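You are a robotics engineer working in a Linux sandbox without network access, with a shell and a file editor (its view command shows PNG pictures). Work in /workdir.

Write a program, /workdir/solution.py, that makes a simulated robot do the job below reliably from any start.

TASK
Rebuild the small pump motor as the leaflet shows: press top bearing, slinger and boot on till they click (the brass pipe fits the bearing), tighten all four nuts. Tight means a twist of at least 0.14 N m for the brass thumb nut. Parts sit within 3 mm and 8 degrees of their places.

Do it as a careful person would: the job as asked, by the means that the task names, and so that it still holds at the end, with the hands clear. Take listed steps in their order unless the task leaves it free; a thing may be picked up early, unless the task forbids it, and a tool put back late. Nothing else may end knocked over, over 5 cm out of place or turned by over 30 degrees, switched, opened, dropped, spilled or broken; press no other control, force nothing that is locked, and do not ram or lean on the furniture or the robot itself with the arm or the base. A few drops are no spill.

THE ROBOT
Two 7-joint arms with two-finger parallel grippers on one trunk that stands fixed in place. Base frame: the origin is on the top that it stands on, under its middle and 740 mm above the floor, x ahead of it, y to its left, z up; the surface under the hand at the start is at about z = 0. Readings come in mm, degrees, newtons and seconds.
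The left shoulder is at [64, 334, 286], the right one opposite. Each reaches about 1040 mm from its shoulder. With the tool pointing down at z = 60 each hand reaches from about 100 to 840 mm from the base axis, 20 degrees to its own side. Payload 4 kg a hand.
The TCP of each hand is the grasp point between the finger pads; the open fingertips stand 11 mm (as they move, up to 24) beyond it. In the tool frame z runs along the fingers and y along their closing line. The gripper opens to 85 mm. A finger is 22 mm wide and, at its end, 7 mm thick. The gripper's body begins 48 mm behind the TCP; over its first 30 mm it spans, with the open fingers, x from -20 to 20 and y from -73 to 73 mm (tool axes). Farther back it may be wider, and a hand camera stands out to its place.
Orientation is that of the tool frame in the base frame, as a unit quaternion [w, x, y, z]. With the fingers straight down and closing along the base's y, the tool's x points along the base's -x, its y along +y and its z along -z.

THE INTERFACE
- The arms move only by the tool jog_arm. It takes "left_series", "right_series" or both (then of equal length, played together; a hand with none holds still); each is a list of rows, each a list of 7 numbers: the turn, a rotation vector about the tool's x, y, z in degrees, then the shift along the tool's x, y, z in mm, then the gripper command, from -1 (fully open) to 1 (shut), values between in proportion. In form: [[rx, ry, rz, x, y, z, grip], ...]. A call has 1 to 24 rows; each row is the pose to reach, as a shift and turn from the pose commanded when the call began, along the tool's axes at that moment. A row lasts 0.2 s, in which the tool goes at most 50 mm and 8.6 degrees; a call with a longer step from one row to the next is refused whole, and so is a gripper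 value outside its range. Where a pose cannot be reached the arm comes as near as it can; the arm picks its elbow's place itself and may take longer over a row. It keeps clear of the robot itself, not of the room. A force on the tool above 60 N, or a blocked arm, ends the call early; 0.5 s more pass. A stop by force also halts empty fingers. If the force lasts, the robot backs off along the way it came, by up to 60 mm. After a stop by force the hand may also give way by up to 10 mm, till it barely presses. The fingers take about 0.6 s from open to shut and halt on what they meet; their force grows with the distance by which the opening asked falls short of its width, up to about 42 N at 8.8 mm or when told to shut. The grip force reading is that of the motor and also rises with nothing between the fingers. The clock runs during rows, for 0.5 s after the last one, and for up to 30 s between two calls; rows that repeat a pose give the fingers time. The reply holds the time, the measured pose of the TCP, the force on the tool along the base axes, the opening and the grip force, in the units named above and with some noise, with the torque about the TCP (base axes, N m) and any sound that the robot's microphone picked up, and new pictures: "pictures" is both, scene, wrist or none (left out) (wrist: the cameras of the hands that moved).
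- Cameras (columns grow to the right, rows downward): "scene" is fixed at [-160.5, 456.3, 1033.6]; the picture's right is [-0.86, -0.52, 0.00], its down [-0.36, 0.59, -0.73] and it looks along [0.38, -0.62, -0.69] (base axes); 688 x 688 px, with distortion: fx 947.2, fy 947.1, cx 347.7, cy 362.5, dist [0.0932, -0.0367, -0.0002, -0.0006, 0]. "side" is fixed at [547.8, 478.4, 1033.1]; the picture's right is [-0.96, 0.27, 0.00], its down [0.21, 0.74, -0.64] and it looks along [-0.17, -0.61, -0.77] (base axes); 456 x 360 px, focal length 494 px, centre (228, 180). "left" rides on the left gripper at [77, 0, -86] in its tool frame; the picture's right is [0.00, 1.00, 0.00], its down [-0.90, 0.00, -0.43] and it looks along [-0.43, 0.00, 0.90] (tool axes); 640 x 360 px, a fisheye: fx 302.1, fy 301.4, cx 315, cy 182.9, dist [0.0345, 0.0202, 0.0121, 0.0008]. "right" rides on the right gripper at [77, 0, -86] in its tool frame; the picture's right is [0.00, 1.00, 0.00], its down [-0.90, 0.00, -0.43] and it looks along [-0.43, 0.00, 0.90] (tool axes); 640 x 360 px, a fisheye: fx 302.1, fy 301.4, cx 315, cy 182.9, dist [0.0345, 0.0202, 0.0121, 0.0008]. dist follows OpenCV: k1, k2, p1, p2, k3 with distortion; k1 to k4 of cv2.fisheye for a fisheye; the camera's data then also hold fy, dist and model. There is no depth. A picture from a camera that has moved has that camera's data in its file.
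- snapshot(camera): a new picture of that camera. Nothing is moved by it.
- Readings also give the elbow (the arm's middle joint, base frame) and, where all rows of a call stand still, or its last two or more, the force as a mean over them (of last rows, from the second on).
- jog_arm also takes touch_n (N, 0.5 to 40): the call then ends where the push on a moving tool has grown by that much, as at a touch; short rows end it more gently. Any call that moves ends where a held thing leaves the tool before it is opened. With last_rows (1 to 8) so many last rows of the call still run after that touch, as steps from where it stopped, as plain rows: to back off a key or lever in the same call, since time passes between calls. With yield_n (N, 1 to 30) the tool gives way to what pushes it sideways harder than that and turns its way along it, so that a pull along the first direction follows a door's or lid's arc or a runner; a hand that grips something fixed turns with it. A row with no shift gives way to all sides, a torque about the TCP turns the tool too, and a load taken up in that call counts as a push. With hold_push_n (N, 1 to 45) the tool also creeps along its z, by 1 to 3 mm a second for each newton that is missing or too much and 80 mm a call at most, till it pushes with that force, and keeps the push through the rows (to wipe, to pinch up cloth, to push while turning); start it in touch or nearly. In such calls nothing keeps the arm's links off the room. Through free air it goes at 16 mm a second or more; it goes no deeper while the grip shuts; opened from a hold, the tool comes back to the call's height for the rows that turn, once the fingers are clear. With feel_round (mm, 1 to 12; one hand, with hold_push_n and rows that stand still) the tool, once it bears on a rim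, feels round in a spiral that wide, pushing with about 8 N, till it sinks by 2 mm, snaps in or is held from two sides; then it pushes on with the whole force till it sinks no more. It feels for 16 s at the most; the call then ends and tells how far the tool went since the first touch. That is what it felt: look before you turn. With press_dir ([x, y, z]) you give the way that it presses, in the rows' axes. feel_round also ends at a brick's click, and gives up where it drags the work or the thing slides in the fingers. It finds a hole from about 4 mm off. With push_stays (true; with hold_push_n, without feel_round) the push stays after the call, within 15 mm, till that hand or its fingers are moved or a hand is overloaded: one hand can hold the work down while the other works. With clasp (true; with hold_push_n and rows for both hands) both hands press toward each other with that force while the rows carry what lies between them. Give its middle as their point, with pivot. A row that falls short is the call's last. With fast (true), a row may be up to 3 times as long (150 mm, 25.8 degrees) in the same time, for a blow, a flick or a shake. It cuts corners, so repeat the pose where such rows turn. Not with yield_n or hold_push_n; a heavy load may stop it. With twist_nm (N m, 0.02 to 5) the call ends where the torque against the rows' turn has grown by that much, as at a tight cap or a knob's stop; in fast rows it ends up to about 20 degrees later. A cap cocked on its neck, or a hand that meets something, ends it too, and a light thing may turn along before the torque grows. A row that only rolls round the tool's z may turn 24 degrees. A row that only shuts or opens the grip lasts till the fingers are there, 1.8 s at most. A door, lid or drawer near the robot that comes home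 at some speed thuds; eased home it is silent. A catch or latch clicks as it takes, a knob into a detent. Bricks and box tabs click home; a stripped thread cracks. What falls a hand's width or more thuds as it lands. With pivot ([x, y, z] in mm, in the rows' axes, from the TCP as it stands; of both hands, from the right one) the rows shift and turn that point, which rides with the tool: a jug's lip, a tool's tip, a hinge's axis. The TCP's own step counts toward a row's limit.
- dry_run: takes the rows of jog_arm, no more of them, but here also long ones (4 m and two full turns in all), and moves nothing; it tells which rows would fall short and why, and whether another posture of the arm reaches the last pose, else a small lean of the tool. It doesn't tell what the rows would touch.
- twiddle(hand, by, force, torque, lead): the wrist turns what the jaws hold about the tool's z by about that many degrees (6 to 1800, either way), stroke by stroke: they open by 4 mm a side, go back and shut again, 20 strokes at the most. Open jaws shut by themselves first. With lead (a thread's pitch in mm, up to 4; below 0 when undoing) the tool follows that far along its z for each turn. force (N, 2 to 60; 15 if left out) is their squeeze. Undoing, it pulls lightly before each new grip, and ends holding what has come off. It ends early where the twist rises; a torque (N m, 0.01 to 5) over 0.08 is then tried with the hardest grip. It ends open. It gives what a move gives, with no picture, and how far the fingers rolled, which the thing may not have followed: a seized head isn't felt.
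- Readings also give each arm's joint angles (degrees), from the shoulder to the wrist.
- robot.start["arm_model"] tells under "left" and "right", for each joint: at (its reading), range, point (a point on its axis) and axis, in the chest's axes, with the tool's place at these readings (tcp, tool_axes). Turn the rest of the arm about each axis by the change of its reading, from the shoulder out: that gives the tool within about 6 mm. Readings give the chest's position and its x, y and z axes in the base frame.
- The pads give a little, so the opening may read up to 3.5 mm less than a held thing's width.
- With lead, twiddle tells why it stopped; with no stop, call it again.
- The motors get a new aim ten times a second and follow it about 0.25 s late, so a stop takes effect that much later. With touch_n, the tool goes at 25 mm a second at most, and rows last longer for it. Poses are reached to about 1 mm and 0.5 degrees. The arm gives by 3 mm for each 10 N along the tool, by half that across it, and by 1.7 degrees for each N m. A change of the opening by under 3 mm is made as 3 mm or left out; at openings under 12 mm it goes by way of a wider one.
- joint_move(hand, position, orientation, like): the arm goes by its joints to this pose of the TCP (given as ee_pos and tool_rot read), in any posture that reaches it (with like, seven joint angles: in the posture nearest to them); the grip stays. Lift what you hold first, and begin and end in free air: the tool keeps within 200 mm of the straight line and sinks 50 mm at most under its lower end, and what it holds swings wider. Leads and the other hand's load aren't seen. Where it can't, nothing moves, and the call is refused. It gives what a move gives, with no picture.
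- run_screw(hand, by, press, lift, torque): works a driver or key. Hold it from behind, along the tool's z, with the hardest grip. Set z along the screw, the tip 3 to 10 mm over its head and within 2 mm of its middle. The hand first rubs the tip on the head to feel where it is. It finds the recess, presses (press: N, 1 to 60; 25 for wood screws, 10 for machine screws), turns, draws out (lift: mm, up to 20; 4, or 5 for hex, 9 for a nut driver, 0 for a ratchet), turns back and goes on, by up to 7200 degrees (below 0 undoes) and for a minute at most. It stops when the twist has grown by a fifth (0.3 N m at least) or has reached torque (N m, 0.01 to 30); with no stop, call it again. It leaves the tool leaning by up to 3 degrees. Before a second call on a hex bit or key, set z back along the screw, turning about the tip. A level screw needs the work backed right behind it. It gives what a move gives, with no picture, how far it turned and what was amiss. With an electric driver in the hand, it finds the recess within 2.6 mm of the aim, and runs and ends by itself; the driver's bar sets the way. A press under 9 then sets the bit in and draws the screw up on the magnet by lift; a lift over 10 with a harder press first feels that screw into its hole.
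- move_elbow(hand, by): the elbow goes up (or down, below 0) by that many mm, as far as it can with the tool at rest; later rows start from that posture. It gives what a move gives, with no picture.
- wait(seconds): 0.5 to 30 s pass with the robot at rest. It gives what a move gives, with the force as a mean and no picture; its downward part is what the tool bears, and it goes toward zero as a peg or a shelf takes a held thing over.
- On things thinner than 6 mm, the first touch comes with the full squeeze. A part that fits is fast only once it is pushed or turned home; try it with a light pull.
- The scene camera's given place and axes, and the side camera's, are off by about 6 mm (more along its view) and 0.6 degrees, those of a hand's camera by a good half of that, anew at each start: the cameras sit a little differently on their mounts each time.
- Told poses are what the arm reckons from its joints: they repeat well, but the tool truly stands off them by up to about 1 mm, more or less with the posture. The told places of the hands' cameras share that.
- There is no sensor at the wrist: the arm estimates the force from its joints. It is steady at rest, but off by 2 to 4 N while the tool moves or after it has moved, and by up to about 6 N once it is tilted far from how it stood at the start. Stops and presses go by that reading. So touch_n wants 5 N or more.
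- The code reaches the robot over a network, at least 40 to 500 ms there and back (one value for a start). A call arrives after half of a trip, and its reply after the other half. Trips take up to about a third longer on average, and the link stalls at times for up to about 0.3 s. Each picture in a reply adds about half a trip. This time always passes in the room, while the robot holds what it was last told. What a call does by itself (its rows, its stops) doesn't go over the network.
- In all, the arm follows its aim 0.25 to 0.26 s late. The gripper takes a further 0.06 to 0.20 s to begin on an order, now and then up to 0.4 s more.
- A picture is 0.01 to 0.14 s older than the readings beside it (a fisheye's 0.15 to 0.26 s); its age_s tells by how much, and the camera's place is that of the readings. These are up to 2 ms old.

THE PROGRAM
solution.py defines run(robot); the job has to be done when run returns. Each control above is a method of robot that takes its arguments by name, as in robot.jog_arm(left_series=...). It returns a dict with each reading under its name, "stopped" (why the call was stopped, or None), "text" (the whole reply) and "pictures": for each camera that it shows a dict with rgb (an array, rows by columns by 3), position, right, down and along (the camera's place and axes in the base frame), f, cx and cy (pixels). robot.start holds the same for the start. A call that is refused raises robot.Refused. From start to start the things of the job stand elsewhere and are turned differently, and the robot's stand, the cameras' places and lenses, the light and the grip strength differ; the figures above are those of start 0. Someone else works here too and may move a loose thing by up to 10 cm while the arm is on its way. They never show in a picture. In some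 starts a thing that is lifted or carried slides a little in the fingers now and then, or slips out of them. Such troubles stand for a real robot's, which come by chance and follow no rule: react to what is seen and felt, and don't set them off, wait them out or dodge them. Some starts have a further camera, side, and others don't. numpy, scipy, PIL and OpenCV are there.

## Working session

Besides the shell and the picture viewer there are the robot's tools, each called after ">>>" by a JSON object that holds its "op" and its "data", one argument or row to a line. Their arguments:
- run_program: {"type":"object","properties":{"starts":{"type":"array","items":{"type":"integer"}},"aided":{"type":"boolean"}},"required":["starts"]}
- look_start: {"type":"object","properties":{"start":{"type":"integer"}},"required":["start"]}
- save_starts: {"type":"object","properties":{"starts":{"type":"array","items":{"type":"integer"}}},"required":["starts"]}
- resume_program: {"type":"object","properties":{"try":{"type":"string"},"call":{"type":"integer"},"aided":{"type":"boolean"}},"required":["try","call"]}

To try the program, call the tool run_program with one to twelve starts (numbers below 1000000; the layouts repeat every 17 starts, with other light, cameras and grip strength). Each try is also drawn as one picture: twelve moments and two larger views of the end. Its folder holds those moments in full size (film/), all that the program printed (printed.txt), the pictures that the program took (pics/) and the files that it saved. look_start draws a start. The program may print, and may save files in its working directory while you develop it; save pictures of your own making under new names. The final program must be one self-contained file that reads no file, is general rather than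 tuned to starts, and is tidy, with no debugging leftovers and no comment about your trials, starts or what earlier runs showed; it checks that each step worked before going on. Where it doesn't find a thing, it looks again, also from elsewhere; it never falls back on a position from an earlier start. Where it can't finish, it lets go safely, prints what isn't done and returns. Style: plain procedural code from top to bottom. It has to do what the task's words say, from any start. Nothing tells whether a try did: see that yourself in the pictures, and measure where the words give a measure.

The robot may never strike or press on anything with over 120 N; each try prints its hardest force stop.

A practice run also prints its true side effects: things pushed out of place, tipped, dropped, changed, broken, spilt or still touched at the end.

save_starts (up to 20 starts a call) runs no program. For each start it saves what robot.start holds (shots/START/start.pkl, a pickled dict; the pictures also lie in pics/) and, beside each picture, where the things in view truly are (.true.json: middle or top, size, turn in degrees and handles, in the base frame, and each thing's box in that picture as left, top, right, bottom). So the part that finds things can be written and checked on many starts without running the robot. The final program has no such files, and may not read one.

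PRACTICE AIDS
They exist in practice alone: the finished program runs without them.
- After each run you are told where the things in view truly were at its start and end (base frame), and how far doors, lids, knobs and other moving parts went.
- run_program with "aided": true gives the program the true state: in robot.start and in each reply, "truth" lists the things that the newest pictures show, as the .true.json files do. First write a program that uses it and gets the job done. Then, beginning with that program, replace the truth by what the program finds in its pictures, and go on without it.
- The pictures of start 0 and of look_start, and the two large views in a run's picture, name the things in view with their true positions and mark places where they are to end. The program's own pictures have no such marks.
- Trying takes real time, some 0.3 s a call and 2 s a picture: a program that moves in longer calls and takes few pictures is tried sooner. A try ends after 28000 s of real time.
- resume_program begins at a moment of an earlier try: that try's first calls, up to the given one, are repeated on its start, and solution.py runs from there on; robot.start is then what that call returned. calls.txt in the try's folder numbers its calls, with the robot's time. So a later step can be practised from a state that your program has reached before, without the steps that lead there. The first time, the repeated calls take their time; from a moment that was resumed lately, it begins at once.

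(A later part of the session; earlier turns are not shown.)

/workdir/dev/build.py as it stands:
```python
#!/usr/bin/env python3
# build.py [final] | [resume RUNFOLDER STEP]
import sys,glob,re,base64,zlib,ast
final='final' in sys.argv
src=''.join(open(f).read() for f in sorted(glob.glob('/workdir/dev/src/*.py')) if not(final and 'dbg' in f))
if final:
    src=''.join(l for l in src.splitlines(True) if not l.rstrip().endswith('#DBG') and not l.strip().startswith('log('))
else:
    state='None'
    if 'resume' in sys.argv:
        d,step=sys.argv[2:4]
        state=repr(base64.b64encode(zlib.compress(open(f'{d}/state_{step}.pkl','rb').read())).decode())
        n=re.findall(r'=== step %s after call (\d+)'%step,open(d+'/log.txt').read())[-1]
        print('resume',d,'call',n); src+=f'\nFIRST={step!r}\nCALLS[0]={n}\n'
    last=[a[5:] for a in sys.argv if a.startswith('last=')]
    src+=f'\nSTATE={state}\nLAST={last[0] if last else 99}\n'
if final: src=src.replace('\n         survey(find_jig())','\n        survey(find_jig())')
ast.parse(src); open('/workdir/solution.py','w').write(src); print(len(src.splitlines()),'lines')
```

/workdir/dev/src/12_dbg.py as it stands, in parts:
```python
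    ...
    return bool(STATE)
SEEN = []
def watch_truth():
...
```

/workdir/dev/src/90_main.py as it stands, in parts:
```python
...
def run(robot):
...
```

>>> {"op": "run_program", "data": {
  "starts": [102,103,104,105,106,107,108,109,110],
  "aided": true
}}

```text
start 102: the program ran to its end; ended at 63 s after 23 calls; force stops 0; side effects: none; picture: runs/022_start102/film.png
truly, at the start (base frame, mm): wave spring middle [403.0, -115.0, 4.0], turned -149.0 degrees; small ball bearing middle [256.0, -699.0, 5.0], turned 163.0 degrees; small stator middle [204.0, -450.0, 40.0], turned 2.0 degrees; small rotor middle [332.0, -627.0, 69.0], turned -118.0 degrees; cooling fan middle [149.0, -568.0, 14.0], turned 35.0 degrees; brass shaft sleeve middle [184.0, -279.0, 6.0], turned -134.0 degrees; small end bell middle [454.0, -638.0, 16.0], turned 59.0 degrees; stud spacer middle [364.0, -384.0, 5.0], turned -82.0 degrees; stud spacer middle [474.0, -338.0, 5.0], turned -144.0 degrees; stud spacer middle [465.0, -253.0, 5.0], turned -115.0 degrees; stud spacer middle [310.0, -334.0, 5.0], turned 170.0 degrees; small capacitor middle [415.0, -310.0, 32.0], turned -160.0 degrees; small ball bearing middle [248.0, -156.0, 5.0], turned 79.0 degrees; brass thumb nut middle [478.0, -480.0, 7.0], turned 112.0 degrees; brass thumb nut middle [319.0, -537.0, 7.0], turned 94.0 degrees; brass thumb nut middle [305.0, -468.0, 7.0], turned 31.0 degrees
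truly, at the end (base frame, mm): wave spring middle [403.0, -115.0, 4.0], turned -149.0 degrees; small ball bearing middle [256.0, -699.0, 5.0], turned 163.0 degrees; small stator middle [204.0, -450.0, 40.0], turned 2.0 degrees; small rotor middle [332.0, -627.0, 69.0], turned -118.0 degrees; cooling fan middle [149.0, -568.0, 14.0], turned 35.0 degrees; brass shaft sleeve middle [184.0, -279.0, 6.0], turned -134.0 degrees; small end bell middle [454.0, -638.0, 16.0], turned 59.0 degrees; stud spacer middle [364.0, -384.0, 5.0], turned -82.0 degrees; stud spacer middle [474.0, -338.0, 5.0], turned -144.0 degrees; stud spacer middle [465.0, -253.0, 5.0], turned -115.0 degrees; stud spacer middle [310.0, -334.0, 5.0], turned 170.0 degrees; small capacitor middle [415.0, -310.0, 32.0], turned -160.0 degrees; small ball bearing middle [248.0, -156.0, 5.0], turned 79.0 degrees; brass thumb nut middle [478.0, -480.0, 7.0], turned 112.0 degrees; brass thumb nut middle [319.0, -537.0, 7.0], turned 94.0 degrees; brass thumb nut middle [305.0, -468.0, 7.0], turned 31.0 degrees
Stopped: stopped for development. Not done: clear the room round the jig; fit the wave spring; fit the bottom bearing; fit the stator; fit the rotor; fit the fan; fit the sleeve; fit the top bearing; set the pipe on the top bearing; press the top bearing on; put the pipe back; fit the end bell; fit spacer 1; fit spacer 2; fit spacer 3; fit spacer 4; run on nut 1; run on nut 2; run on nut 3; run on nut 4; tighten the nuts; fit the slinger; press the slinger on; fit the capacitor; fit the boot; press the boot on.

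start 103: the program ran to its end; ended at 55 s after 23 calls; force stops 0; side effects: none; picture: runs/022_start103/film.png
truly, at the start (base frame, mm): wave spring middle [135.0, -91.0, 4.0], turned 160.0 degrees; small ball bearing middle [411.0, -421.0, 5.0], turned 126.0 degrees; small stator middle [152.0, -477.0, 40.0], turned -63.0 degrees; small rotor middle [481.0, -613.0, 69.0], turned 39.0 degrees; cooling fan middle [279.0, -600.0, 14.0], turned 16.0 degrees; brass shaft sleeve middle [220.0, -671.0, 6.0], turned 140.0 degrees; small end bell middle [388.0, -664.0, 16.0], turned -4.0 degrees; stud spacer middle [282.0, -270.0, 5.0], turned -69.0 degrees; stud spacer middle [284.0, -170.0, 5.0], turned -156.0 degrees; stud spacer middle [232.0, -160.0, 5.0], turned -48.0 degrees; stud spacer middle [320.0, -150.0, 5.0], turned -34.0 degrees; small capacitor middle [245.0, -217.0, 32.0], turned -12.0 degrees; small ball bearing middle [457.0, -137.0, 5.0], turned 60.0 degrees; brass thumb nut middle [303.0, -496.0, 7.0], turned -25.0 degrees; brass thumb nut middle [480.0, -354.0, 7.0], turned 105.0 degrees; brass thumb nut middle [196.0, -276.0, 7.0], turned -170.0 degrees
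truly, at the end (base frame, mm): wave spring middle [135.0, -91.0, 4.0], turned 160.0 degrees; small ball bearing middle [411.0, -421.0, 5.0], turned 126.0 degrees; small stator middle [152.0, -477.0, 40.0], turned -63.0 degrees; small rotor middle [481.0, -613.0, 69.0], turned 39.0 degrees; cooling fan middle [279.0, -600.0, 14.0], turned 16.0 degrees; brass shaft sleeve middle [220.0, -671.0, 6.0], turned 140.0 degrees; small end bell middle [388.0, -664.0, 16.0], turned -4.0 degrees; stud spacer middle [282.0, -270.0, 5.0], turned -69.0 degrees; stud spacer middle [284.0, -170.0, 5.0], turned -156.0 degrees; stud spacer middle [232.0, -160.0, 5.0], turned -48.0 degrees; stud spacer middle [320.0, -150.0, 5.0], turned -34.0 degrees; small capacitor middle [245.0, -217.0, 32.0], turned -12.0 degrees; small ball bearing middle [457.0, -137.0, 5.0], turned 60.0 degrees; brass thumb nut middle [303.0, -496.0, 7.0], turned -25.0 degrees; brass thumb nut middle [480.0, -354.0, 7.0], turned 105.0 degrees; brass thumb nut middle [196.0, -276.0, 7.0], turned -170.0 degrees
Stopped: stopped for development. Not done: clear the room round the jig; fit the wave spring; fit the bottom bearing; fit the stator; fit the rotor; fit the fan; fit the sleeve; fit the top bearing; set the pipe on the top bearing; press the top bearing on; put the pipe back; fit the end bell; fit spacer 1; fit spacer 2; fit spacer 3; fit spacer 4; run on nut 1; run on nut 2; run on nut 3; run on nut 4; tighten the nuts; fit the slinger; press the slinger on; fit the capacitor; fit the boot; press the boot on.

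start 104: the program ran to its end; ended at 56 s after 23 calls; force stops 0; side effects: none; picture: runs/022_start104/film.png
truly, at the start (base frame, mm): wave spring middle [463.0, -234.0, 4.0], turned 42.0 degrees; small ball bearing middle [156.0, -299.0, 5.0], turned -17.0 degrees; small stator middle [120.0, -441.0, 40.0], turned -18.0 degrees; small rotor middle [179.0, -591.0, 69.0], turned 50.0 degrees; cooling fan middle [240.0, -470.0, 14.0], turned -170.0 degrees; brass shaft sleeve middle [97.0, -642.0, 6.0], turned -33.0 degrees; small end bell middle [289.0, -607.0, 16.0], turned 95.0 degrees; stud spacer middle [422.0, -460.0, 5.0], turned 67.0 degrees; stud spacer middle [462.0, -144.0, 5.0], turned -162.0 degrees; stud spacer middle [273.0, -300.0, 5.0], turned -89.0 degrees; stud spacer middle [246.0, -369.0, 5.0], turned 42.0 degrees; small capacitor middle [247.0, -75.0, 32.0], turned -137.0 degrees; small ball bearing middle [178.0, -189.0, 5.0], turned 27.0 degrees; brass thumb nut middle [380.0, -421.0, 7.0], turned -145.0 degrees; brass thumb nut middle [487.0, -362.0, 7.0], turned 85.0 degrees; brass thumb nut middle [502.0, -314.0, 7.0], turned -25.0 degrees
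truly, at the end (base frame, mm): wave spring middle [463.0, -234.0, 4.0], turned 42.0 degrees; small ball bearing middle [156.0, -299.0, 5.0], turned -17.0 degrees; small stator middle [120.0, -441.0, 40.0], turned -18.0 degrees; small rotor middle [179.0, -591.0, 69.0], turned 50.0 degrees; cooling fan middle [240.0, -470.0, 14.0], turned -170.0 degrees; brass shaft sleeve middle [97.0, -642.0, 6.0], turned -33.0 degrees; small end bell middle [289.0, -607.0, 16.0], turned 95.0 degrees; stud spacer middle [422.0, -460.0, 5.0], turned 67.0 degrees; stud spacer middle [462.0, -144.0, 5.0], turned -162.0 degrees; stud spacer middle [273.0, -300.0, 5.0], turned -89.0 degrees; stud spacer middle [246.0, -369.0, 5.0], turned 42.0 degrees; small capacitor middle [247.0, -75.0, 32.0], turned -137.0 degrees; small ball bearing middle [178.0, -189.0, 5.0], turned 27.0 degrees; brass thumb nut middle [380.0, -421.0, 7.0], turned -145.0 degrees; brass thumb nut middle [487.0, -362.0, 7.0], turned 85.0 degrees; brass thumb nut middle [502.0, -314.0, 7.0], turned -25.0 degrees
Stopped: stopped for development. Not done: clear the room round the jig; fit the wave spring; fit the bottom bearing; fit the stator; fit the rotor; fit the fan; fit the sleeve; fit the top bearing; set the pipe on the top bearing; press the top bearing on; put the pipe back; fit the end bell; fit spacer 1; fit spacer 2; fit spacer 3; fit spacer 4; run on nut 1; run on nut 2; run on nut 3; run on nut 4; tighten the nuts; fit the slinger; press the slinger on; fit the capacitor; fit the boot; press the boot on.

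start 105: the program ran to its end; ended at 56 s after 23 calls; force stops 0; side effects: none; picture: runs/022_start105/film.png
truly, at the start (base frame, mm): wave spring middle [461.0, 68.0, 4.0], turned 108.0 degrees; small ball bearing middle [196.0, 99.0, 5.0], turned -2.0 degrees; small stator middle [201.0, -322.0, 40.0], turned 11.0 degrees; small rotor middle [488.0, -285.0, 69.0], turned 21.0 degrees; cooling fan middle [109.0, -41.0, 14.0], turned -139.0 degrees; brass shaft sleeve middle [493.0, -77.0, 6.0], turned -145.0 degrees; small end bell middle [384.0, -356.0, 16.0], turned 166.0 degrees; stud spacer middle [367.0, -80.0, 5.0], turned 97.0 degrees; stud spacer middle [391.0, -42.0, 5.0], turned -74.0 degrees; stud spacer middle [510.0, -33.0, 5.0], turned 48.0 degrees; stud spacer middle [232.0, -126.0, 5.0], turned -118.0 degrees; small capacitor middle [125.0, 207.0, 32.0], turned 117.0 degrees; small ball bearing middle [123.0, -176.0, 5.0], turned -81.0 degrees; brass thumb nut middle [309.0, -168.0, 7.0], turned -54.0 degrees; brass thumb nut middle [283.0, 117.0, 7.0], turned 39.0 degrees; brass thumb nut middle [474.0, -217.0, 7.0], turned 132.0 degrees
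truly, at the end (base frame, mm): wave spring middle [461.0, 68.0, 4.0], turned 108.0 degrees; small ball bearing middle [196.0, 99.0, 5.0], turned -2.0 degrees; small stator middle [201.0, -322.0, 40.0], turned 11.0 degrees; small rotor middle [488.0, -285.0, 69.0], turned 21.0 degrees; cooling fan middle [109.0, -41.0, 14.0], turned -139.0 degrees; brass shaft sleeve middle [493.0, -77.0, 6.0], turned -145.0 degrees; small end bell middle [384.0, -356.0, 16.0], turned 166.0 degrees; stud spacer middle [367.0, -80.0, 5.0], turned 97.0 degrees; stud spacer middle [391.0, -42.0, 5.0], turned -74.0 degrees; stud spacer middle [510.0, -33.0, 5.0], turned 48.0 degrees; stud spacer middle [232.0, -126.0, 5.0], turned -118.0 degrees; small capacitor middle [125.0, 207.0, 32.0], turned 117.0 degrees; small ball bearing middle [123.0, -176.0, 5.0], turned -81.0 degrees; brass thumb nut middle [309.0, -168.0, 7.0], turned -54.0 degrees; brass thumb nut middle [283.0, 117.0, 7.0], turned 39.0 degrees; brass thumb nut middle [474.0, -217.0, 7.0], turned 132.0 degrees
Stopped: stopped for development. Not done: clear the room round the jig; fit the wave spring; fit the bottom bearing; fit the stator; fit the rotor; fit the fan; fit the sleeve; fit the top bearing; set the pipe on the top bearing; press the top bearing on; put the pipe back; fit the end bell; fit spacer 1; fit spacer 2; fit spacer 3; fit spacer 4; run on nut 1; run on nut 2; run on nut 3; run on nut 4; tighten the nuts; fit the slinger; press the slinger on; fit the capacitor; fit the boot; press the boot on.

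start 106: the program ran to its end; ended at 62 s after 23 calls; force stops 0; side effects: none; picture: runs/022_start106/film.png
truly, at the start (base frame, mm): wave spring middle [289.0, -194.0, 4.0], turned 162.0 degrees; small ball bearing middle [317.0, -497.0, 5.0], turned -158.0 degrees; small stator middle [153.0, -576.0, 40.0], turned -115.0 degrees; small rotor middle [177.0, -468.0, 69.0], turned -42.0 degrees; cooling fan middle [268.0, -699.0, 14.0], turned 170.0 degrees; brass shaft sleeve middle [150.0, -314.0, 6.0], turned 58.0 degrees; small end bell middle [439.0, -641.0, 16.0], turned -115.0 degrees; stud spacer middle [526.0, -170.0, 5.0], turned 148.0 degrees; stud spacer middle [329.0, -605.0, 5.0], turned -102.0 degrees; stud spacer middle [415.0, -435.0, 5.0], turned -9.0 degrees; stud spacer middle [255.0, -51.0, 5.0], turned 30.0 degrees; small capacitor middle [200.0, -331.0, 32.0], turned 154.0 degrees; small ball bearing middle [121.0, -247.0, 5.0], turned -59.0 degrees; brass thumb nut middle [230.0, -257.0, 7.0], turned 43.0 degrees; brass thumb nut middle [427.0, -113.0, 7.0], turned -132.0 degrees; brass thumb nut middle [492.0, -350.0, 7.0], turned 132.0 degrees
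truly, at the end (base frame, mm): wave spring middle [289.0, -194.0, 4.0], turned 162.0 degrees; small ball bearing middle [317.0, -497.0, 5.0], turned -158.0 degrees; small stator middle [153.0, -576.0, 40.0], turned -115.0 degrees; small rotor middle [177.0, -468.0, 69.0], turned -42.0 degrees; cooling fan middle [268.0, -699.0, 14.0], turned 170.0 degrees; brass shaft sleeve middle [150.0, -314.0, 6.0], turned 58.0 degrees; small end bell middle [439.0, -641.0, 16.0], turned -115.0 degrees; stud spacer middle [526.0, -170.0, 5.0], turned 148.0 degrees; stud spacer middle [329.0, -605.0, 5.0], turned -102.0 degrees; stud spacer middle [415.0, -435.0, 5.0], turned -9.0 degrees; stud spacer middle [255.0, -51.0, 5.0], turned 30.0 degrees; small capacitor middle [200.0, -331.0, 32.0], turned 154.0 degrees; small ball bearing middle [121.0, -247.0, 5.0], turned -59.0 degrees; brass thumb nut middle [230.0, -257.0, 7.0], turned 43.0 degrees; brass thumb nut middle [427.0, -113.0, 7.0], turned -132.0 degrees; brass thumb nut middle [492.0, -350.0, 7.0], turned 132.0 degrees
Stopped: stopped for development. Not done: clear the room round the jig; fit the wave spring; fit the bottom bearing; fit the stator; fit the rotor; fit the fan; fit the sleeve; fit the top bearing; set the pipe on the top bearing; press the top bearing on; put the pipe back; fit the end bell; fit spacer 1; fit spacer 2; fit spacer 3; fit spacer 4; run on nut 1; run on nut 2; run on nut 3; run on nut 4; tighten the nuts; fit the slinger; press the slinger on; fit the capacitor; fit the boot; press the boot on.

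start 107: the program ran to its end; ended at 61 s after 23 calls; force stops 0; side effects: none; picture: runs/022_start107/film.png
truly, at the start (base frame, mm): wave spring middle [240.0, -272.0, 4.0], turned -112.0 degrees; small ball bearing middle [61.0, -458.0, 5.0], turned 1.0 degrees; small stator middle [161.0, -437.0, 40.0], turned -18.0 degrees; small rotor middle [343.0, -355.0, 69.0], turned 59.0 degrees; cooling fan middle [210.0, -647.0, 14.0], turned 64.0 degrees; brass shaft sleeve middle [280.0, -552.0, 6.0], turned 133.0 degrees; small end bell middle [422.0, -652.0, 16.0], turned -92.0 degrees; stud spacer middle [459.0, -266.0, 5.0], turned -103.0 degrees; stud spacer middle [427.0, -386.0, 5.0], turned 113.0 degrees; stud spacer middle [430.0, -434.0, 5.0], turned 55.0 degrees; stud spacer middle [340.0, -153.0, 5.0], turned -175.0 degrees; small capacitor middle [295.0, -237.0, 32.0], turned -168.0 degrees; small ball bearing middle [271.0, -59.0, 5.0], turned 86.0 degrees; brass thumb nut middle [203.0, -121.0, 7.0], turned 171.0 degrees; brass thumb nut middle [503.0, -426.0, 7.0], turned -106.0 degrees; brass thumb nut middle [454.0, -339.0, 7.0], turned -166.0 degrees
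truly, at the end (base frame, mm): wave spring middle [240.0, -272.0, 4.0], turned -112.0 degrees; small ball bearing middle [61.0, -458.0, 5.0], turned 1.0 degrees; small stator middle [161.0, -437.0, 40.0], turned -18.0 degrees; small rotor middle [343.0, -355.0, 69.0], turned 59.0 degrees; cooling fan middle [210.0, -647.0, 14.0], turned 64.0 degrees; brass shaft sleeve middle [280.0, -552.0, 6.0], turned 133.0 degrees; small end bell middle [422.0, -652.0, 16.0], turned -92.0 degrees; stud spacer middle [459.0, -266.0, 5.0], turned -103.0 degrees; stud spacer middle [427.0, -386.0, 5.0], turned 113.0 degrees; stud spacer middle [430.0, -434.0, 5.0], turned 55.0 degrees; stud spacer middle [340.0, -153.0, 5.0], turned -175.0 degrees; small capacitor middle [295.0, -237.0, 32.0], turned -168.0 degrees; small ball bearing middle [271.0, -59.0, 5.0], turned 86.0 degrees; brass thumb nut middle [203.0, -121.0, 7.0], turned 171.0 degrees; brass thumb nut middle [503.0, -426.0, 7.0], turned -106.0 degrees; brass thumb nut middle [454.0, -339.0, 7.0], turned -166.0 degrees
Stopped: stopped for development. Not done: clear the room round the jig; fit the wave spring; fit the bottom bearing; fit the stator; fit the rotor; fit the fan; fit the sleeve; fit the top bearing; set the pipe on the top bearing; press the top bearing on; put the pipe back; fit the end bell; fit spacer 1; fit spacer 2; fit spacer 3; fit spacer 4; run on nut 1; run on nut 2; run on nut 3; run on nut 4; tighten the nuts; fit the slinger; press the slinger on; fit the capacitor; fit the boot; press the boot on.

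start 108: the program ran to its end; ended at 57 s after 23 calls; force stops 0; side effects: none; picture: runs/022_start108/film.png
truly, at the start (base frame, mm): wave spring middle [118.0, -192.0, 4.0], turned -155.0 degrees; small ball bearing middle [269.0, -269.0, 5.0], turned -161.0 degrees; small stator middle [181.0, -560.0, 40.0], turned 96.0 degrees; small rotor middle [461.0, -619.0, 69.0], turned 7.0 degrees; cooling fan middle [247.0, -659.0, 14.0], turned 71.0 degrees; brass shaft sleeve middle [314.0, -446.0, 6.0], turned -125.0 degrees; small end bell middle [350.0, -637.0, 16.0], turned -90.0 degrees; stud spacer middle [145.0, -342.0, 5.0], turned 161.0 degrees; stud spacer middle [322.0, -140.0, 5.0], turned 82.0 degrees; stud spacer middle [290.0, -74.0, 5.0], turned -115.0 degrees; stud spacer middle [228.0, -330.0, 5.0], turned -168.0 degrees; small capacitor middle [298.0, -218.0, 32.0], turned 78.0 degrees; small ball bearing middle [184.0, -219.0, 5.0], turned 46.0 degrees; brass thumb nut middle [536.0, -674.0, 7.0], turned 26.0 degrees; brass thumb nut middle [122.0, -447.0, 7.0], turned 15.0 degrees; brass thumb nut middle [480.0, -493.0, 7.0], turned 148.0 degrees
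truly, at the end (base frame, mm): wave spring middle [118.0, -192.0, 4.0], turned -155.0 degrees; small ball bearing middle [269.0, -269.0, 5.0], turned -161.0 degrees; small stator middle [181.0, -560.0, 40.0], turned 96.0 degrees; small rotor middle [461.0, -619.0, 69.0], turned 7.0 degrees; cooling fan middle [247.0, -659.0, 14.0], turned 71.0 degrees; brass shaft sleeve middle [314.0, -446.0, 6.0], turned -125.0 degrees; small end bell middle [350.0, -637.0, 16.0], turned -90.0 degrees; stud spacer middle [145.0, -342.0, 5.0], turned 161.0 degrees; stud spacer middle [322.0, -140.0, 5.0], turned 82.0 degrees; stud spacer middle [290.0, -74.0, 5.0], turned -115.0 degrees; stud spacer middle [228.0, -330.0, 5.0], turned -168.0 degrees; small capacitor middle [298.0, -218.0, 32.0], turned 78.0 degrees; small ball bearing middle [184.0, -219.0, 5.0], turned 46.0 degrees; brass thumb nut middle [536.0, -674.0, 7.0], turned 26.0 degrees; brass thumb nut middle [122.0, -447.0, 7.0], turned 15.0 degrees; brass thumb nut middle [480.0, -493.0, 7.0], turned 148.0 degrees
Stopped: stopped for development. Not done: clear the room round the jig; fit the wave spring; fit the bottom bearing; fit the stator; fit the rotor; fit the fan; fit the sleeve; fit the top bearing; set the pipe on the top bearing; press the top bearing on; put the pipe back; fit the end bell; fit spacer 1; fit spacer 2; fit spacer 3; fit spacer 4; run on nut 1; run on nut 2; run on nut 3; run on nut 4; tighten the nuts; fit the slinger; press the slinger on; fit the capacitor; fit the boot; press the boot on.

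start 109: the program ran to its end; ended at 56 s after 23 calls; force stops 0; side effects: none; picture: runs/022_start109/film.png
truly, at the start (base frame, mm): wave spring middle [232.0, -145.0, 4.0], turned 143.0 degrees; small ball bearing middle [302.0, -504.0, 5.0], turned -165.0 degrees; small stator middle [51.0, -553.0, 40.0], turned -121.0 degrees; small rotor middle [483.0, -610.0, 69.0], turned -12.0 degrees; cooling fan middle [360.0, -363.0, 14.0], turned -32.0 degrees; brass shaft sleeve middle [508.0, -489.0, 6.0], turned 65.0 degrees; small end bell middle [332.0, -654.0, 16.0], turned 42.0 degrees; stud spacer middle [292.0, -155.0, 5.0], turned 178.0 degrees; stud spacer middle [266.0, -226.0, 5.0], turned -63.0 degrees; stud spacer middle [380.0, -113.0, 5.0], turned 135.0 degrees; stud spacer middle [185.0, -271.0, 5.0], turned -91.0 degrees; small capacitor middle [184.0, -216.0, 32.0], turned 157.0 degrees; small ball bearing middle [457.0, -305.0, 5.0], turned -87.0 degrees; brass thumb nut middle [463.0, -454.0, 7.0], turned 15.0 degrees; brass thumb nut middle [153.0, -596.0, 7.0], turned -137.0 degrees; brass thumb nut middle [172.0, -328.0, 7.0], turned -160.0 degrees
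truly, at the end (base frame, mm): wave spring middle [232.0, -145.0, 4.0], turned 143.0 degrees; small ball bearing middle [302.0, -504.0, 5.0], turned -165.0 degrees; small stator middle [51.0, -553.0, 40.0], turned -121.0 degrees; small rotor middle [483.0, -610.0, 69.0], turned -12.0 degrees; cooling fan middle [360.0, -363.0, 14.0], turned -32.0 degrees; brass shaft sleeve middle [508.0, -489.0, 6.0], turned 65.0 degrees; small end bell middle [332.0, -654.0, 16.0], turned 42.0 degrees; stud spacer middle [292.0, -155.0, 5.0], turned 178.0 degrees; stud spacer middle [266.0, -226.0, 5.0], turned -63.0 degrees; stud spacer middle [380.0, -113.0, 5.0], turned 135.0 degrees; stud spacer middle [185.0, -271.0, 5.0], turned -91.0 degrees; small capacitor middle [184.0, -216.0, 32.0], turned 157.0 degrees; small ball bearing middle [457.0, -305.0, 5.0], turned -87.0 degrees; brass thumb nut middle [463.0, -454.0, 7.0], turned 15.0 degrees; brass thumb nut middle [153.0, -596.0, 7.0], turned -137.0 degrees; brass thumb nut middle [172.0, -328.0, 7.0], turned -160.0 degrees
Stopped: stopped for development. Not done: clear the room round the jig; fit the wave spring; fit the bottom bearing; fit the stator; fit the rotor; fit the fan; fit the sleeve; fit the top bearing; set the pipe on the top bearing; press the top bearing on; put the pipe back; fit the end bell; fit spacer 1; fit spacer 2; fit spacer 3; fit spacer 4; run on nut 1; run on nut 2; run on nut 3; run on nut 4; tighten the nuts; fit the slinger; press the slinger on; fit the capacitor; fit the boot; press the boot on.

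start 110: the program ran to its end; ended at 46 s after 19 calls; force stops 0; side effects: none; picture: runs/022_start110/film.png
truly, at the start (base frame, mm): wave spring middle [182.0, -315.0, 4.0], turned -2.0 degrees; small ball bearing middle [222.0, -264.0, 5.0], turned 118.0 degrees; small stator middle [-19.0, -471.0, 40.0], turned 72.0 degrees; small rotor middle [354.0, -158.0, 69.0], turned -114.0 degrees; cooling fan middle [228.0, -419.0, 14.0], turned -174.0 degrees; brass shaft sleeve middle [416.0, -525.0, 6.0], turned 168.0 degrees; small end bell middle [219.0, -617.0, 16.0], turned -114.0 degrees; stud spacer middle [256.0, -496.0, 5.0], turned -108.0 degrees; stud spacer middle [434.0, -468.0, 5.0], turned 28.0 degrees; stud spacer middle [170.0, -478.0, 5.0], turned 34.0 degrees; stud spacer middle [425.0, -418.0, 5.0], turned -117.0 degrees; small capacitor middle [309.0, -434.0, 32.0], turned 130.0 degrees; small ball bearing middle [99.0, -597.0, 5.0], turned -138.0 degrees; brass thumb nut middle [375.0, -512.0, 7.0], turned 101.0 degrees; brass thumb nut middle [124.0, -152.0, 7.0], turned -98.0 degrees; brass thumb nut middle [138.0, -382.0, 7.0], turned 61.0 degrees
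truly, at the end (base frame, mm): wave spring middle [182.0, -315.0, 4.0], turned -2.0 degrees; small ball bearing middle [222.0, -264.0, 5.0], turned 118.0 degrees; small stator middle [-19.0, -471.0, 40.0], turned 72.0 degrees; small rotor middle [354.0, -158.0, 69.0], turned -114.0 degrees; cooling fan middle [228.0, -419.0, 14.0], turned -174.0 degrees; brass shaft sleeve middle [416.0, -525.0, 6.0], turned 168.0 degrees; small end bell middle [219.0, -617.0, 16.0], turned -114.0 degrees; stud spacer middle [256.0, -496.0, 5.0], turned -108.0 degrees; stud spacer middle [434.0, -468.0, 5.0], turned 28.0 degrees; stud spacer middle [170.0, -478.0, 5.0], turned 34.0 degrees; stud spacer middle [425.0, -418.0, 5.0], turned -117.0 degrees; small capacitor middle [309.0, -434.0, 32.0], turned 130.0 degrees; small ball bearing middle [99.0, -597.0, 5.0], turned -138.0 degrees; brass thumb nut middle [375.0, -512.0, 7.0], turned 101.0 degrees; brass thumb nut middle [124.0, -152.0, 7.0], turned -98.0 degrees; brass thumb nut middle [138.0, -382.0, 7.0], turned 61.0 degrees
Stopped: stopped for development. Not done: clear the room round the jig; fit the wave spring; fit the bottom bearing; fit the stator; fit the rotor; fit the fan; fit the sleeve; fit the top bearing; set the pipe on the top bearing; press the top bearing on; put the pipe back; fit the end bell; fit spacer 1; fit spacer 2; fit spacer 3; fit spacer 4; run on nut 1; run on nut 2; run on nut 3; run on nut 4; tighten the nuts; fit the slinger; press the slinger on; fit the capacitor; fit the boot; press the boot on.
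```

```bash
cd /workdir; sed -i "s/    if step >= LAST: S.heights = None; raise Trouble(\"stopped for development\")/    if step >= LAST: S.heights = None; del STEPS[1:]; raise Done/" dev/src/12_dbg.py; sed -i 's/^SEEN = \[\]/SEEN = []\nclass Done(Exception): pass/' dev/src/12_dbg.py; python3 - <<'E'
p='/workdir/dev/build.py'; s=open(p).read()
s=s.replace("if final: src=src.replace(","if not final: src+='''\n_run = run\ndef run(robot):\n    try: _run(robot)\n    except Done: pass\n'''\nif final: src=src.replace(")
open(p,'w').write(s)
E
dev/build.py last=0; for d in runs/022_*; do echo $d $(grep -E "calibration" $d/log.txt | sed -E 's/.*calibration//; s/ +/ /g') $(grep found $d/log.txt | sed -E "s/\[\(.*\), (\('[a-z]*'[^(]*\), \('[a-z]*'[^(]*\))\]/\1/") $(tail -1 $d/log.txt|cut -c1-14); done
```

```text
1526 lines
runs/022_start102 [ 1.6 -3.8 1.3 0.1 -0.1 -0. 381.5 -230.6 0. -0.2] 0.7 [23 62/94] found 20 of 20 ('slinger', [193.0, -227.0], 0.39), ('rotor', [332.0, -627.0], 0.32) [23 62/95] ===
runs/022_start103 [ 0.1 -1.6 -2.1 -0.1 -0.2 -0.1 380.3 -232.8 -0. 0. ] 0.82 [23 55/81] found 20 of 20 ('slinger', [328.0, -401.0], 0.33), ('rotor', [482.0, -614.0], 0.31) [23 55/82] ===
runs/022_start104 [ -1.4 -0.7 0.2 0.1 0.1 0. 380.5 -233. 0. 0.4] 0.8 [23 56/86] found 20 of 20 ('rotor', [179.0, -592.0], 0.42), ('bearing', [178.0, -191.0], 0.4) [23 56/88] ===
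runs/022_start105 [ 5.5 1. -1.4 0.2 0.2 0.2 380.1 69.3 -0. 0.1] 0.78 [23 56/93] found 20 of 20 ('slinger', [329.0, 202.0], 0.44), ('rotor', [489.0, -284.0], 0.32) [23 56/94] ===
runs/022_start106 [ 0.5 -1.6 -1.6 0. 0. 0. 380.6 -231.6 -0. 0.2] 0.83 [23 62/91] found 20 of 20 ('boot', [375.0, -312.0], 0.38), ('rotor', [178.0, -468.0], 0.36) [23 62/92] ===
runs/022_start107 [ 2.4 -6.1 4.1 0.2 -0.1 0. 379. -231.2 0. -0.1] 0.83 [23 60/97] found 20 of 20 ('capacitor', [293.0, -236.0], 0.4), ('rotor', [342.0, -354.0], 0.39) [23 60/98] ===
runs/022_start108 [ 4. -0.6 1.1 0.7 0. 0.1 379.9 -232. 0. -0.1] 0.82 [23 57/87] found 20 of 20 ('capacitor', [298.0, -217.0], 0.39), ('rotor', [461.0, -619.0], 0.32) [23 57/88] ===
runs/022_start109 [ 0.1 1. 0.3 -0.4 0. 0. 378.3 -233.4 -0. -0. ] 0.76 [23 56/88] found 20 of 20 ('slinger', [256.0, -563.0], 0.34), ('rotor', [482.0, -610.0], 0.3) [23 56/89] ===
runs/022_start110 [ -2.1 1.2 1.3 -0. 0.3 0.1 330.2 -281.5 -0. -0. ] 0.79 [19 46/72] found 20 of 20 ('rotor', [354.0, -157.0], 0.36), ('bearing', [98.0, -598.0], 0.25) [19 46/73] ===
```

>>> {"op": "run_program", "data": {
  "starts": [112,113,118],
  "aided": true
}}

```text
start 112: the program ran to its end; ended at 67 s after 23 calls; force stops 0; side effects: none; picture: runs/023_start112/film.png
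truly, at the start (base frame, mm): wave spring middle [425.0, -386.0, 4.0], turned -93.0 degrees; small ball bearing middle [483.0, -302.0, 5.0], turned 173.0 degrees; small stator middle [133.0, -527.0, 40.0], turned -57.0 degrees; small rotor middle [484.0, -560.0, 69.0], turned -20.0 degrees; cooling fan middle [148.0, -654.0, 14.0], turned -158.0 degrees; brass shaft sleeve middle [149.0, -266.0, 6.0], turned 155.0 degrees; small end bell middle [385.0, -648.0, 16.0], turned 54.0 degrees; stud spacer middle [381.0, -350.0, 5.0], turned 145.0 degrees; stud spacer middle [228.0, -46.0, 5.0], turned -67.0 degrees; stud spacer middle [302.0, -446.0, 5.0], turned -57.0 degrees; stud spacer middle [136.0, -315.0, 5.0], turned -165.0 degrees; small capacitor middle [166.0, -396.0, 32.0], turned -78.0 degrees; small ball bearing middle [480.0, -225.0, 5.0], turned -11.0 degrees; brass thumb nut middle [262.0, -241.0, 7.0], turned -97.0 degrees; brass thumb nut middle [284.0, -298.0, 7.0], turned 41.0 degrees; brass thumb nut middle [291.0, -525.0, 7.0], turned 68.0 degrees
truly, at the end (base frame, mm): wave spring middle [425.0, -386.0, 4.0], turned -93.0 degrees; small ball bearing middle [483.0, -302.0, 5.0], turned 173.0 degrees; small stator middle [133.0, -527.0, 40.0], turned -57.0 degrees; small rotor middle [484.0, -560.0, 69.0], turned -20.0 degrees; cooling fan middle [148.0, -654.0, 14.0], turned -158.0 degrees; brass shaft sleeve middle [149.0, -266.0, 6.0], turned 155.0 degrees; small end bell middle [385.0, -648.0, 16.0], turned 54.0 degrees; stud spacer middle [381.0, -350.0, 5.0], turned 145.0 degrees; stud spacer middle [228.0, -46.0, 5.0], turned -67.0 degrees; stud spacer middle [302.0, -446.0, 5.0], turned -57.0 degrees; stud spacer middle [136.0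, -315.0, 5.0], turned -165.0 degrees; small capacitor middle [166.0, -396.0, 32.0], turned -78.0 degrees; small ball bearing middle [480.0, -225.0, 5.0], turned -11.0 degrees; brass thumb nut middle [262.0, -241.0, 7.0], turned -97.0 degrees; brass thumb nut middle [284.0, -298.0, 7.0], turned 41.0 degrees; brass thumb nut middle [291.0, -525.0, 7.0], turned 68.0 degrees

start 113: the program ran to its end; ended at 59 s after 23 calls; force stops 0; side effects: none; picture: runs/023_start113/film.png
truly, at the start (base frame, mm): wave spring middle [499.0, -469.0, 4.0], turned -168.0 degrees; small ball bearing middle [154.0, -207.0, 5.0], turned 92.0 degrees; small stator middle [275.0, -502.0, 40.0], turned -90.0 degrees; small rotor middle [90.0, -562.0, 69.0], turned -27.0 degrees; cooling fan middle [192.0, -702.0, 14.0], turned -82.0 degrees; brass shaft sleeve middle [236.0, -308.0, 6.0], turned 75.0 degrees; small end bell middle [397.0, -659.0, 16.0], turned -27.0 degrees; stud spacer middle [281.0, -199.0, 5.0], turned -98.0 degrees; stud spacer middle [336.0, -435.0, 5.0], turned -64.0 degrees; stud spacer middle [190.0, -466.0, 5.0], turned 34.0 degrees; stud spacer middle [490.0, -561.0, 5.0], turned 122.0 degrees; small capacitor middle [253.0, -372.0, 32.0], turned -162.0 degrees; small ball bearing middle [221.0, -180.0, 5.0], turned 117.0 degrees; brass thumb nut middle [405.0, -428.0, 7.0], turned -156.0 degrees; brass thumb nut middle [152.0, -589.0, 7.0], turned -68.0 degrees; brass thumb nut middle [481.0, -286.0, 7.0], turned -32.0 degrees
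truly, at the end (base frame, mm): wave spring middle [499.0, -469.0, 4.0], turned -168.0 degrees; small ball bearing middle [154.0, -207.0, 5.0], turned 92.0 degrees; small stator middle [275.0, -502.0, 40.0], turned -90.0 degrees; small rotor middle [90.0, -562.0, 69.0], turned -27.0 degrees; cooling fan middle [192.0, -702.0, 14.0], turned -82.0 degrees; brass shaft sleeve middle [236.0, -308.0, 6.0], turned 75.0 degrees; small end bell middle [397.0, -659.0, 16.0], turned -27.0 degrees; stud spacer middle [281.0, -199.0, 5.0], turned -98.0 degrees; stud spacer middle [336.0, -435.0, 5.0], turned -64.0 degrees; stud spacer middle [190.0, -466.0, 5.0], turned 34.0 degrees; stud spacer middle [490.0, -561.0, 5.0], turned 122.0 degrees; small capacitor middle [253.0, -372.0, 32.0], turned -162.0 degrees; small ball bearing middle [221.0, -180.0, 5.0], turned 117.0 degrees; brass thumb nut middle [405.0, -428.0, 7.0], turned -156.0 degrees; brass thumb nut middle [152.0, -589.0, 7.0], turned -68.0 degrees; brass thumb nut middle [481.0, -286.0, 7.0], turned -32.0 degrees

start 118: the program ran to its end; ended at 56 s after 23 calls; force stops 0; side effects: none; picture: runs/023_start118/film.png
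truly, at the start (base frame, mm): wave spring middle [488.0, -400.0, 4.0], turned -136.0 degrees; small ball bearing middle [377.0, -407.0, 5.0], turned -149.0 degrees; small stator middle [55.0, -560.0, 40.0], turned -120.0 degrees; small rotor middle [154.0, -414.0, 69.0], turned -20.0 degrees; cooling fan middle [170.0, -616.0, 14.0], turned -61.0 degrees; brass shaft sleeve middle [276.0, -288.0, 6.0], turned 48.0 degrees; small end bell middle [366.0, -646.0, 16.0], turned -23.0 degrees; stud spacer middle [258.0, -384.0, 5.0], turned 48.0 degrees; stud spacer middle [238.0, -488.0, 5.0], turned 111.0 degrees; stud spacer middle [145.0, -287.0, 5.0], turned 145.0 degrees; stud spacer middle [332.0, -394.0, 5.0], turned -68.0 degrees; small capacitor middle [188.0, -231.0, 32.0], turned -55.0 degrees; small ball bearing middle [504.0, -256.0, 5.0], turned -103.0 degrees; brass thumb nut middle [221.0, -110.0, 7.0], turned 1.0 degrees; brass thumb nut middle [478.0, -311.0, 7.0], turned 21.0 degrees; brass thumb nut middle [266.0, -551.0, 7.0], turned -167.0 degrees
truly, at the end (base frame, mm): wave spring middle [488.0, -400.0, 4.0], turned -136.0 degrees; small ball bearing middle [377.0, -407.0, 5.0], turned -149.0 degrees; small stator middle [55.0, -560.0, 40.0], turned -120.0 degrees; small rotor middle [154.0, -414.0, 69.0], turned -20.0 degrees; cooling fan middle [170.0, -616.0, 14.0], turned -61.0 degrees; brass shaft sleeve middle [276.0, -288.0, 6.0], turned 48.0 degrees; small end bell middle [366.0, -646.0, 16.0], turned -23.0 degrees; stud spacer middle [258.0, -384.0, 5.0], turned 48.0 degrees; stud spacer middle [238.0, -488.0, 5.0], turned 111.0 degrees; stud spacer middle [145.0, -287.0, 5.0], turned 145.0 degrees; stud spacer middle [332.0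, -394.0, 5.0], turned -68.0 degrees; small capacitor middle [188.0, -231.0, 32.0], turned -55.0 degrees; small ball bearing middle [504.0, -256.0, 5.0], turned -103.0 degrees; brass thumb nut middle [221.0, -110.0, 7.0], turned 1.0 degrees; brass thumb nut middle [478.0, -311.0, 7.0], turned 21.0 degrees; brass thumb nut middle [266.0, -551.0, 7.0], turned -167.0 degrees
```

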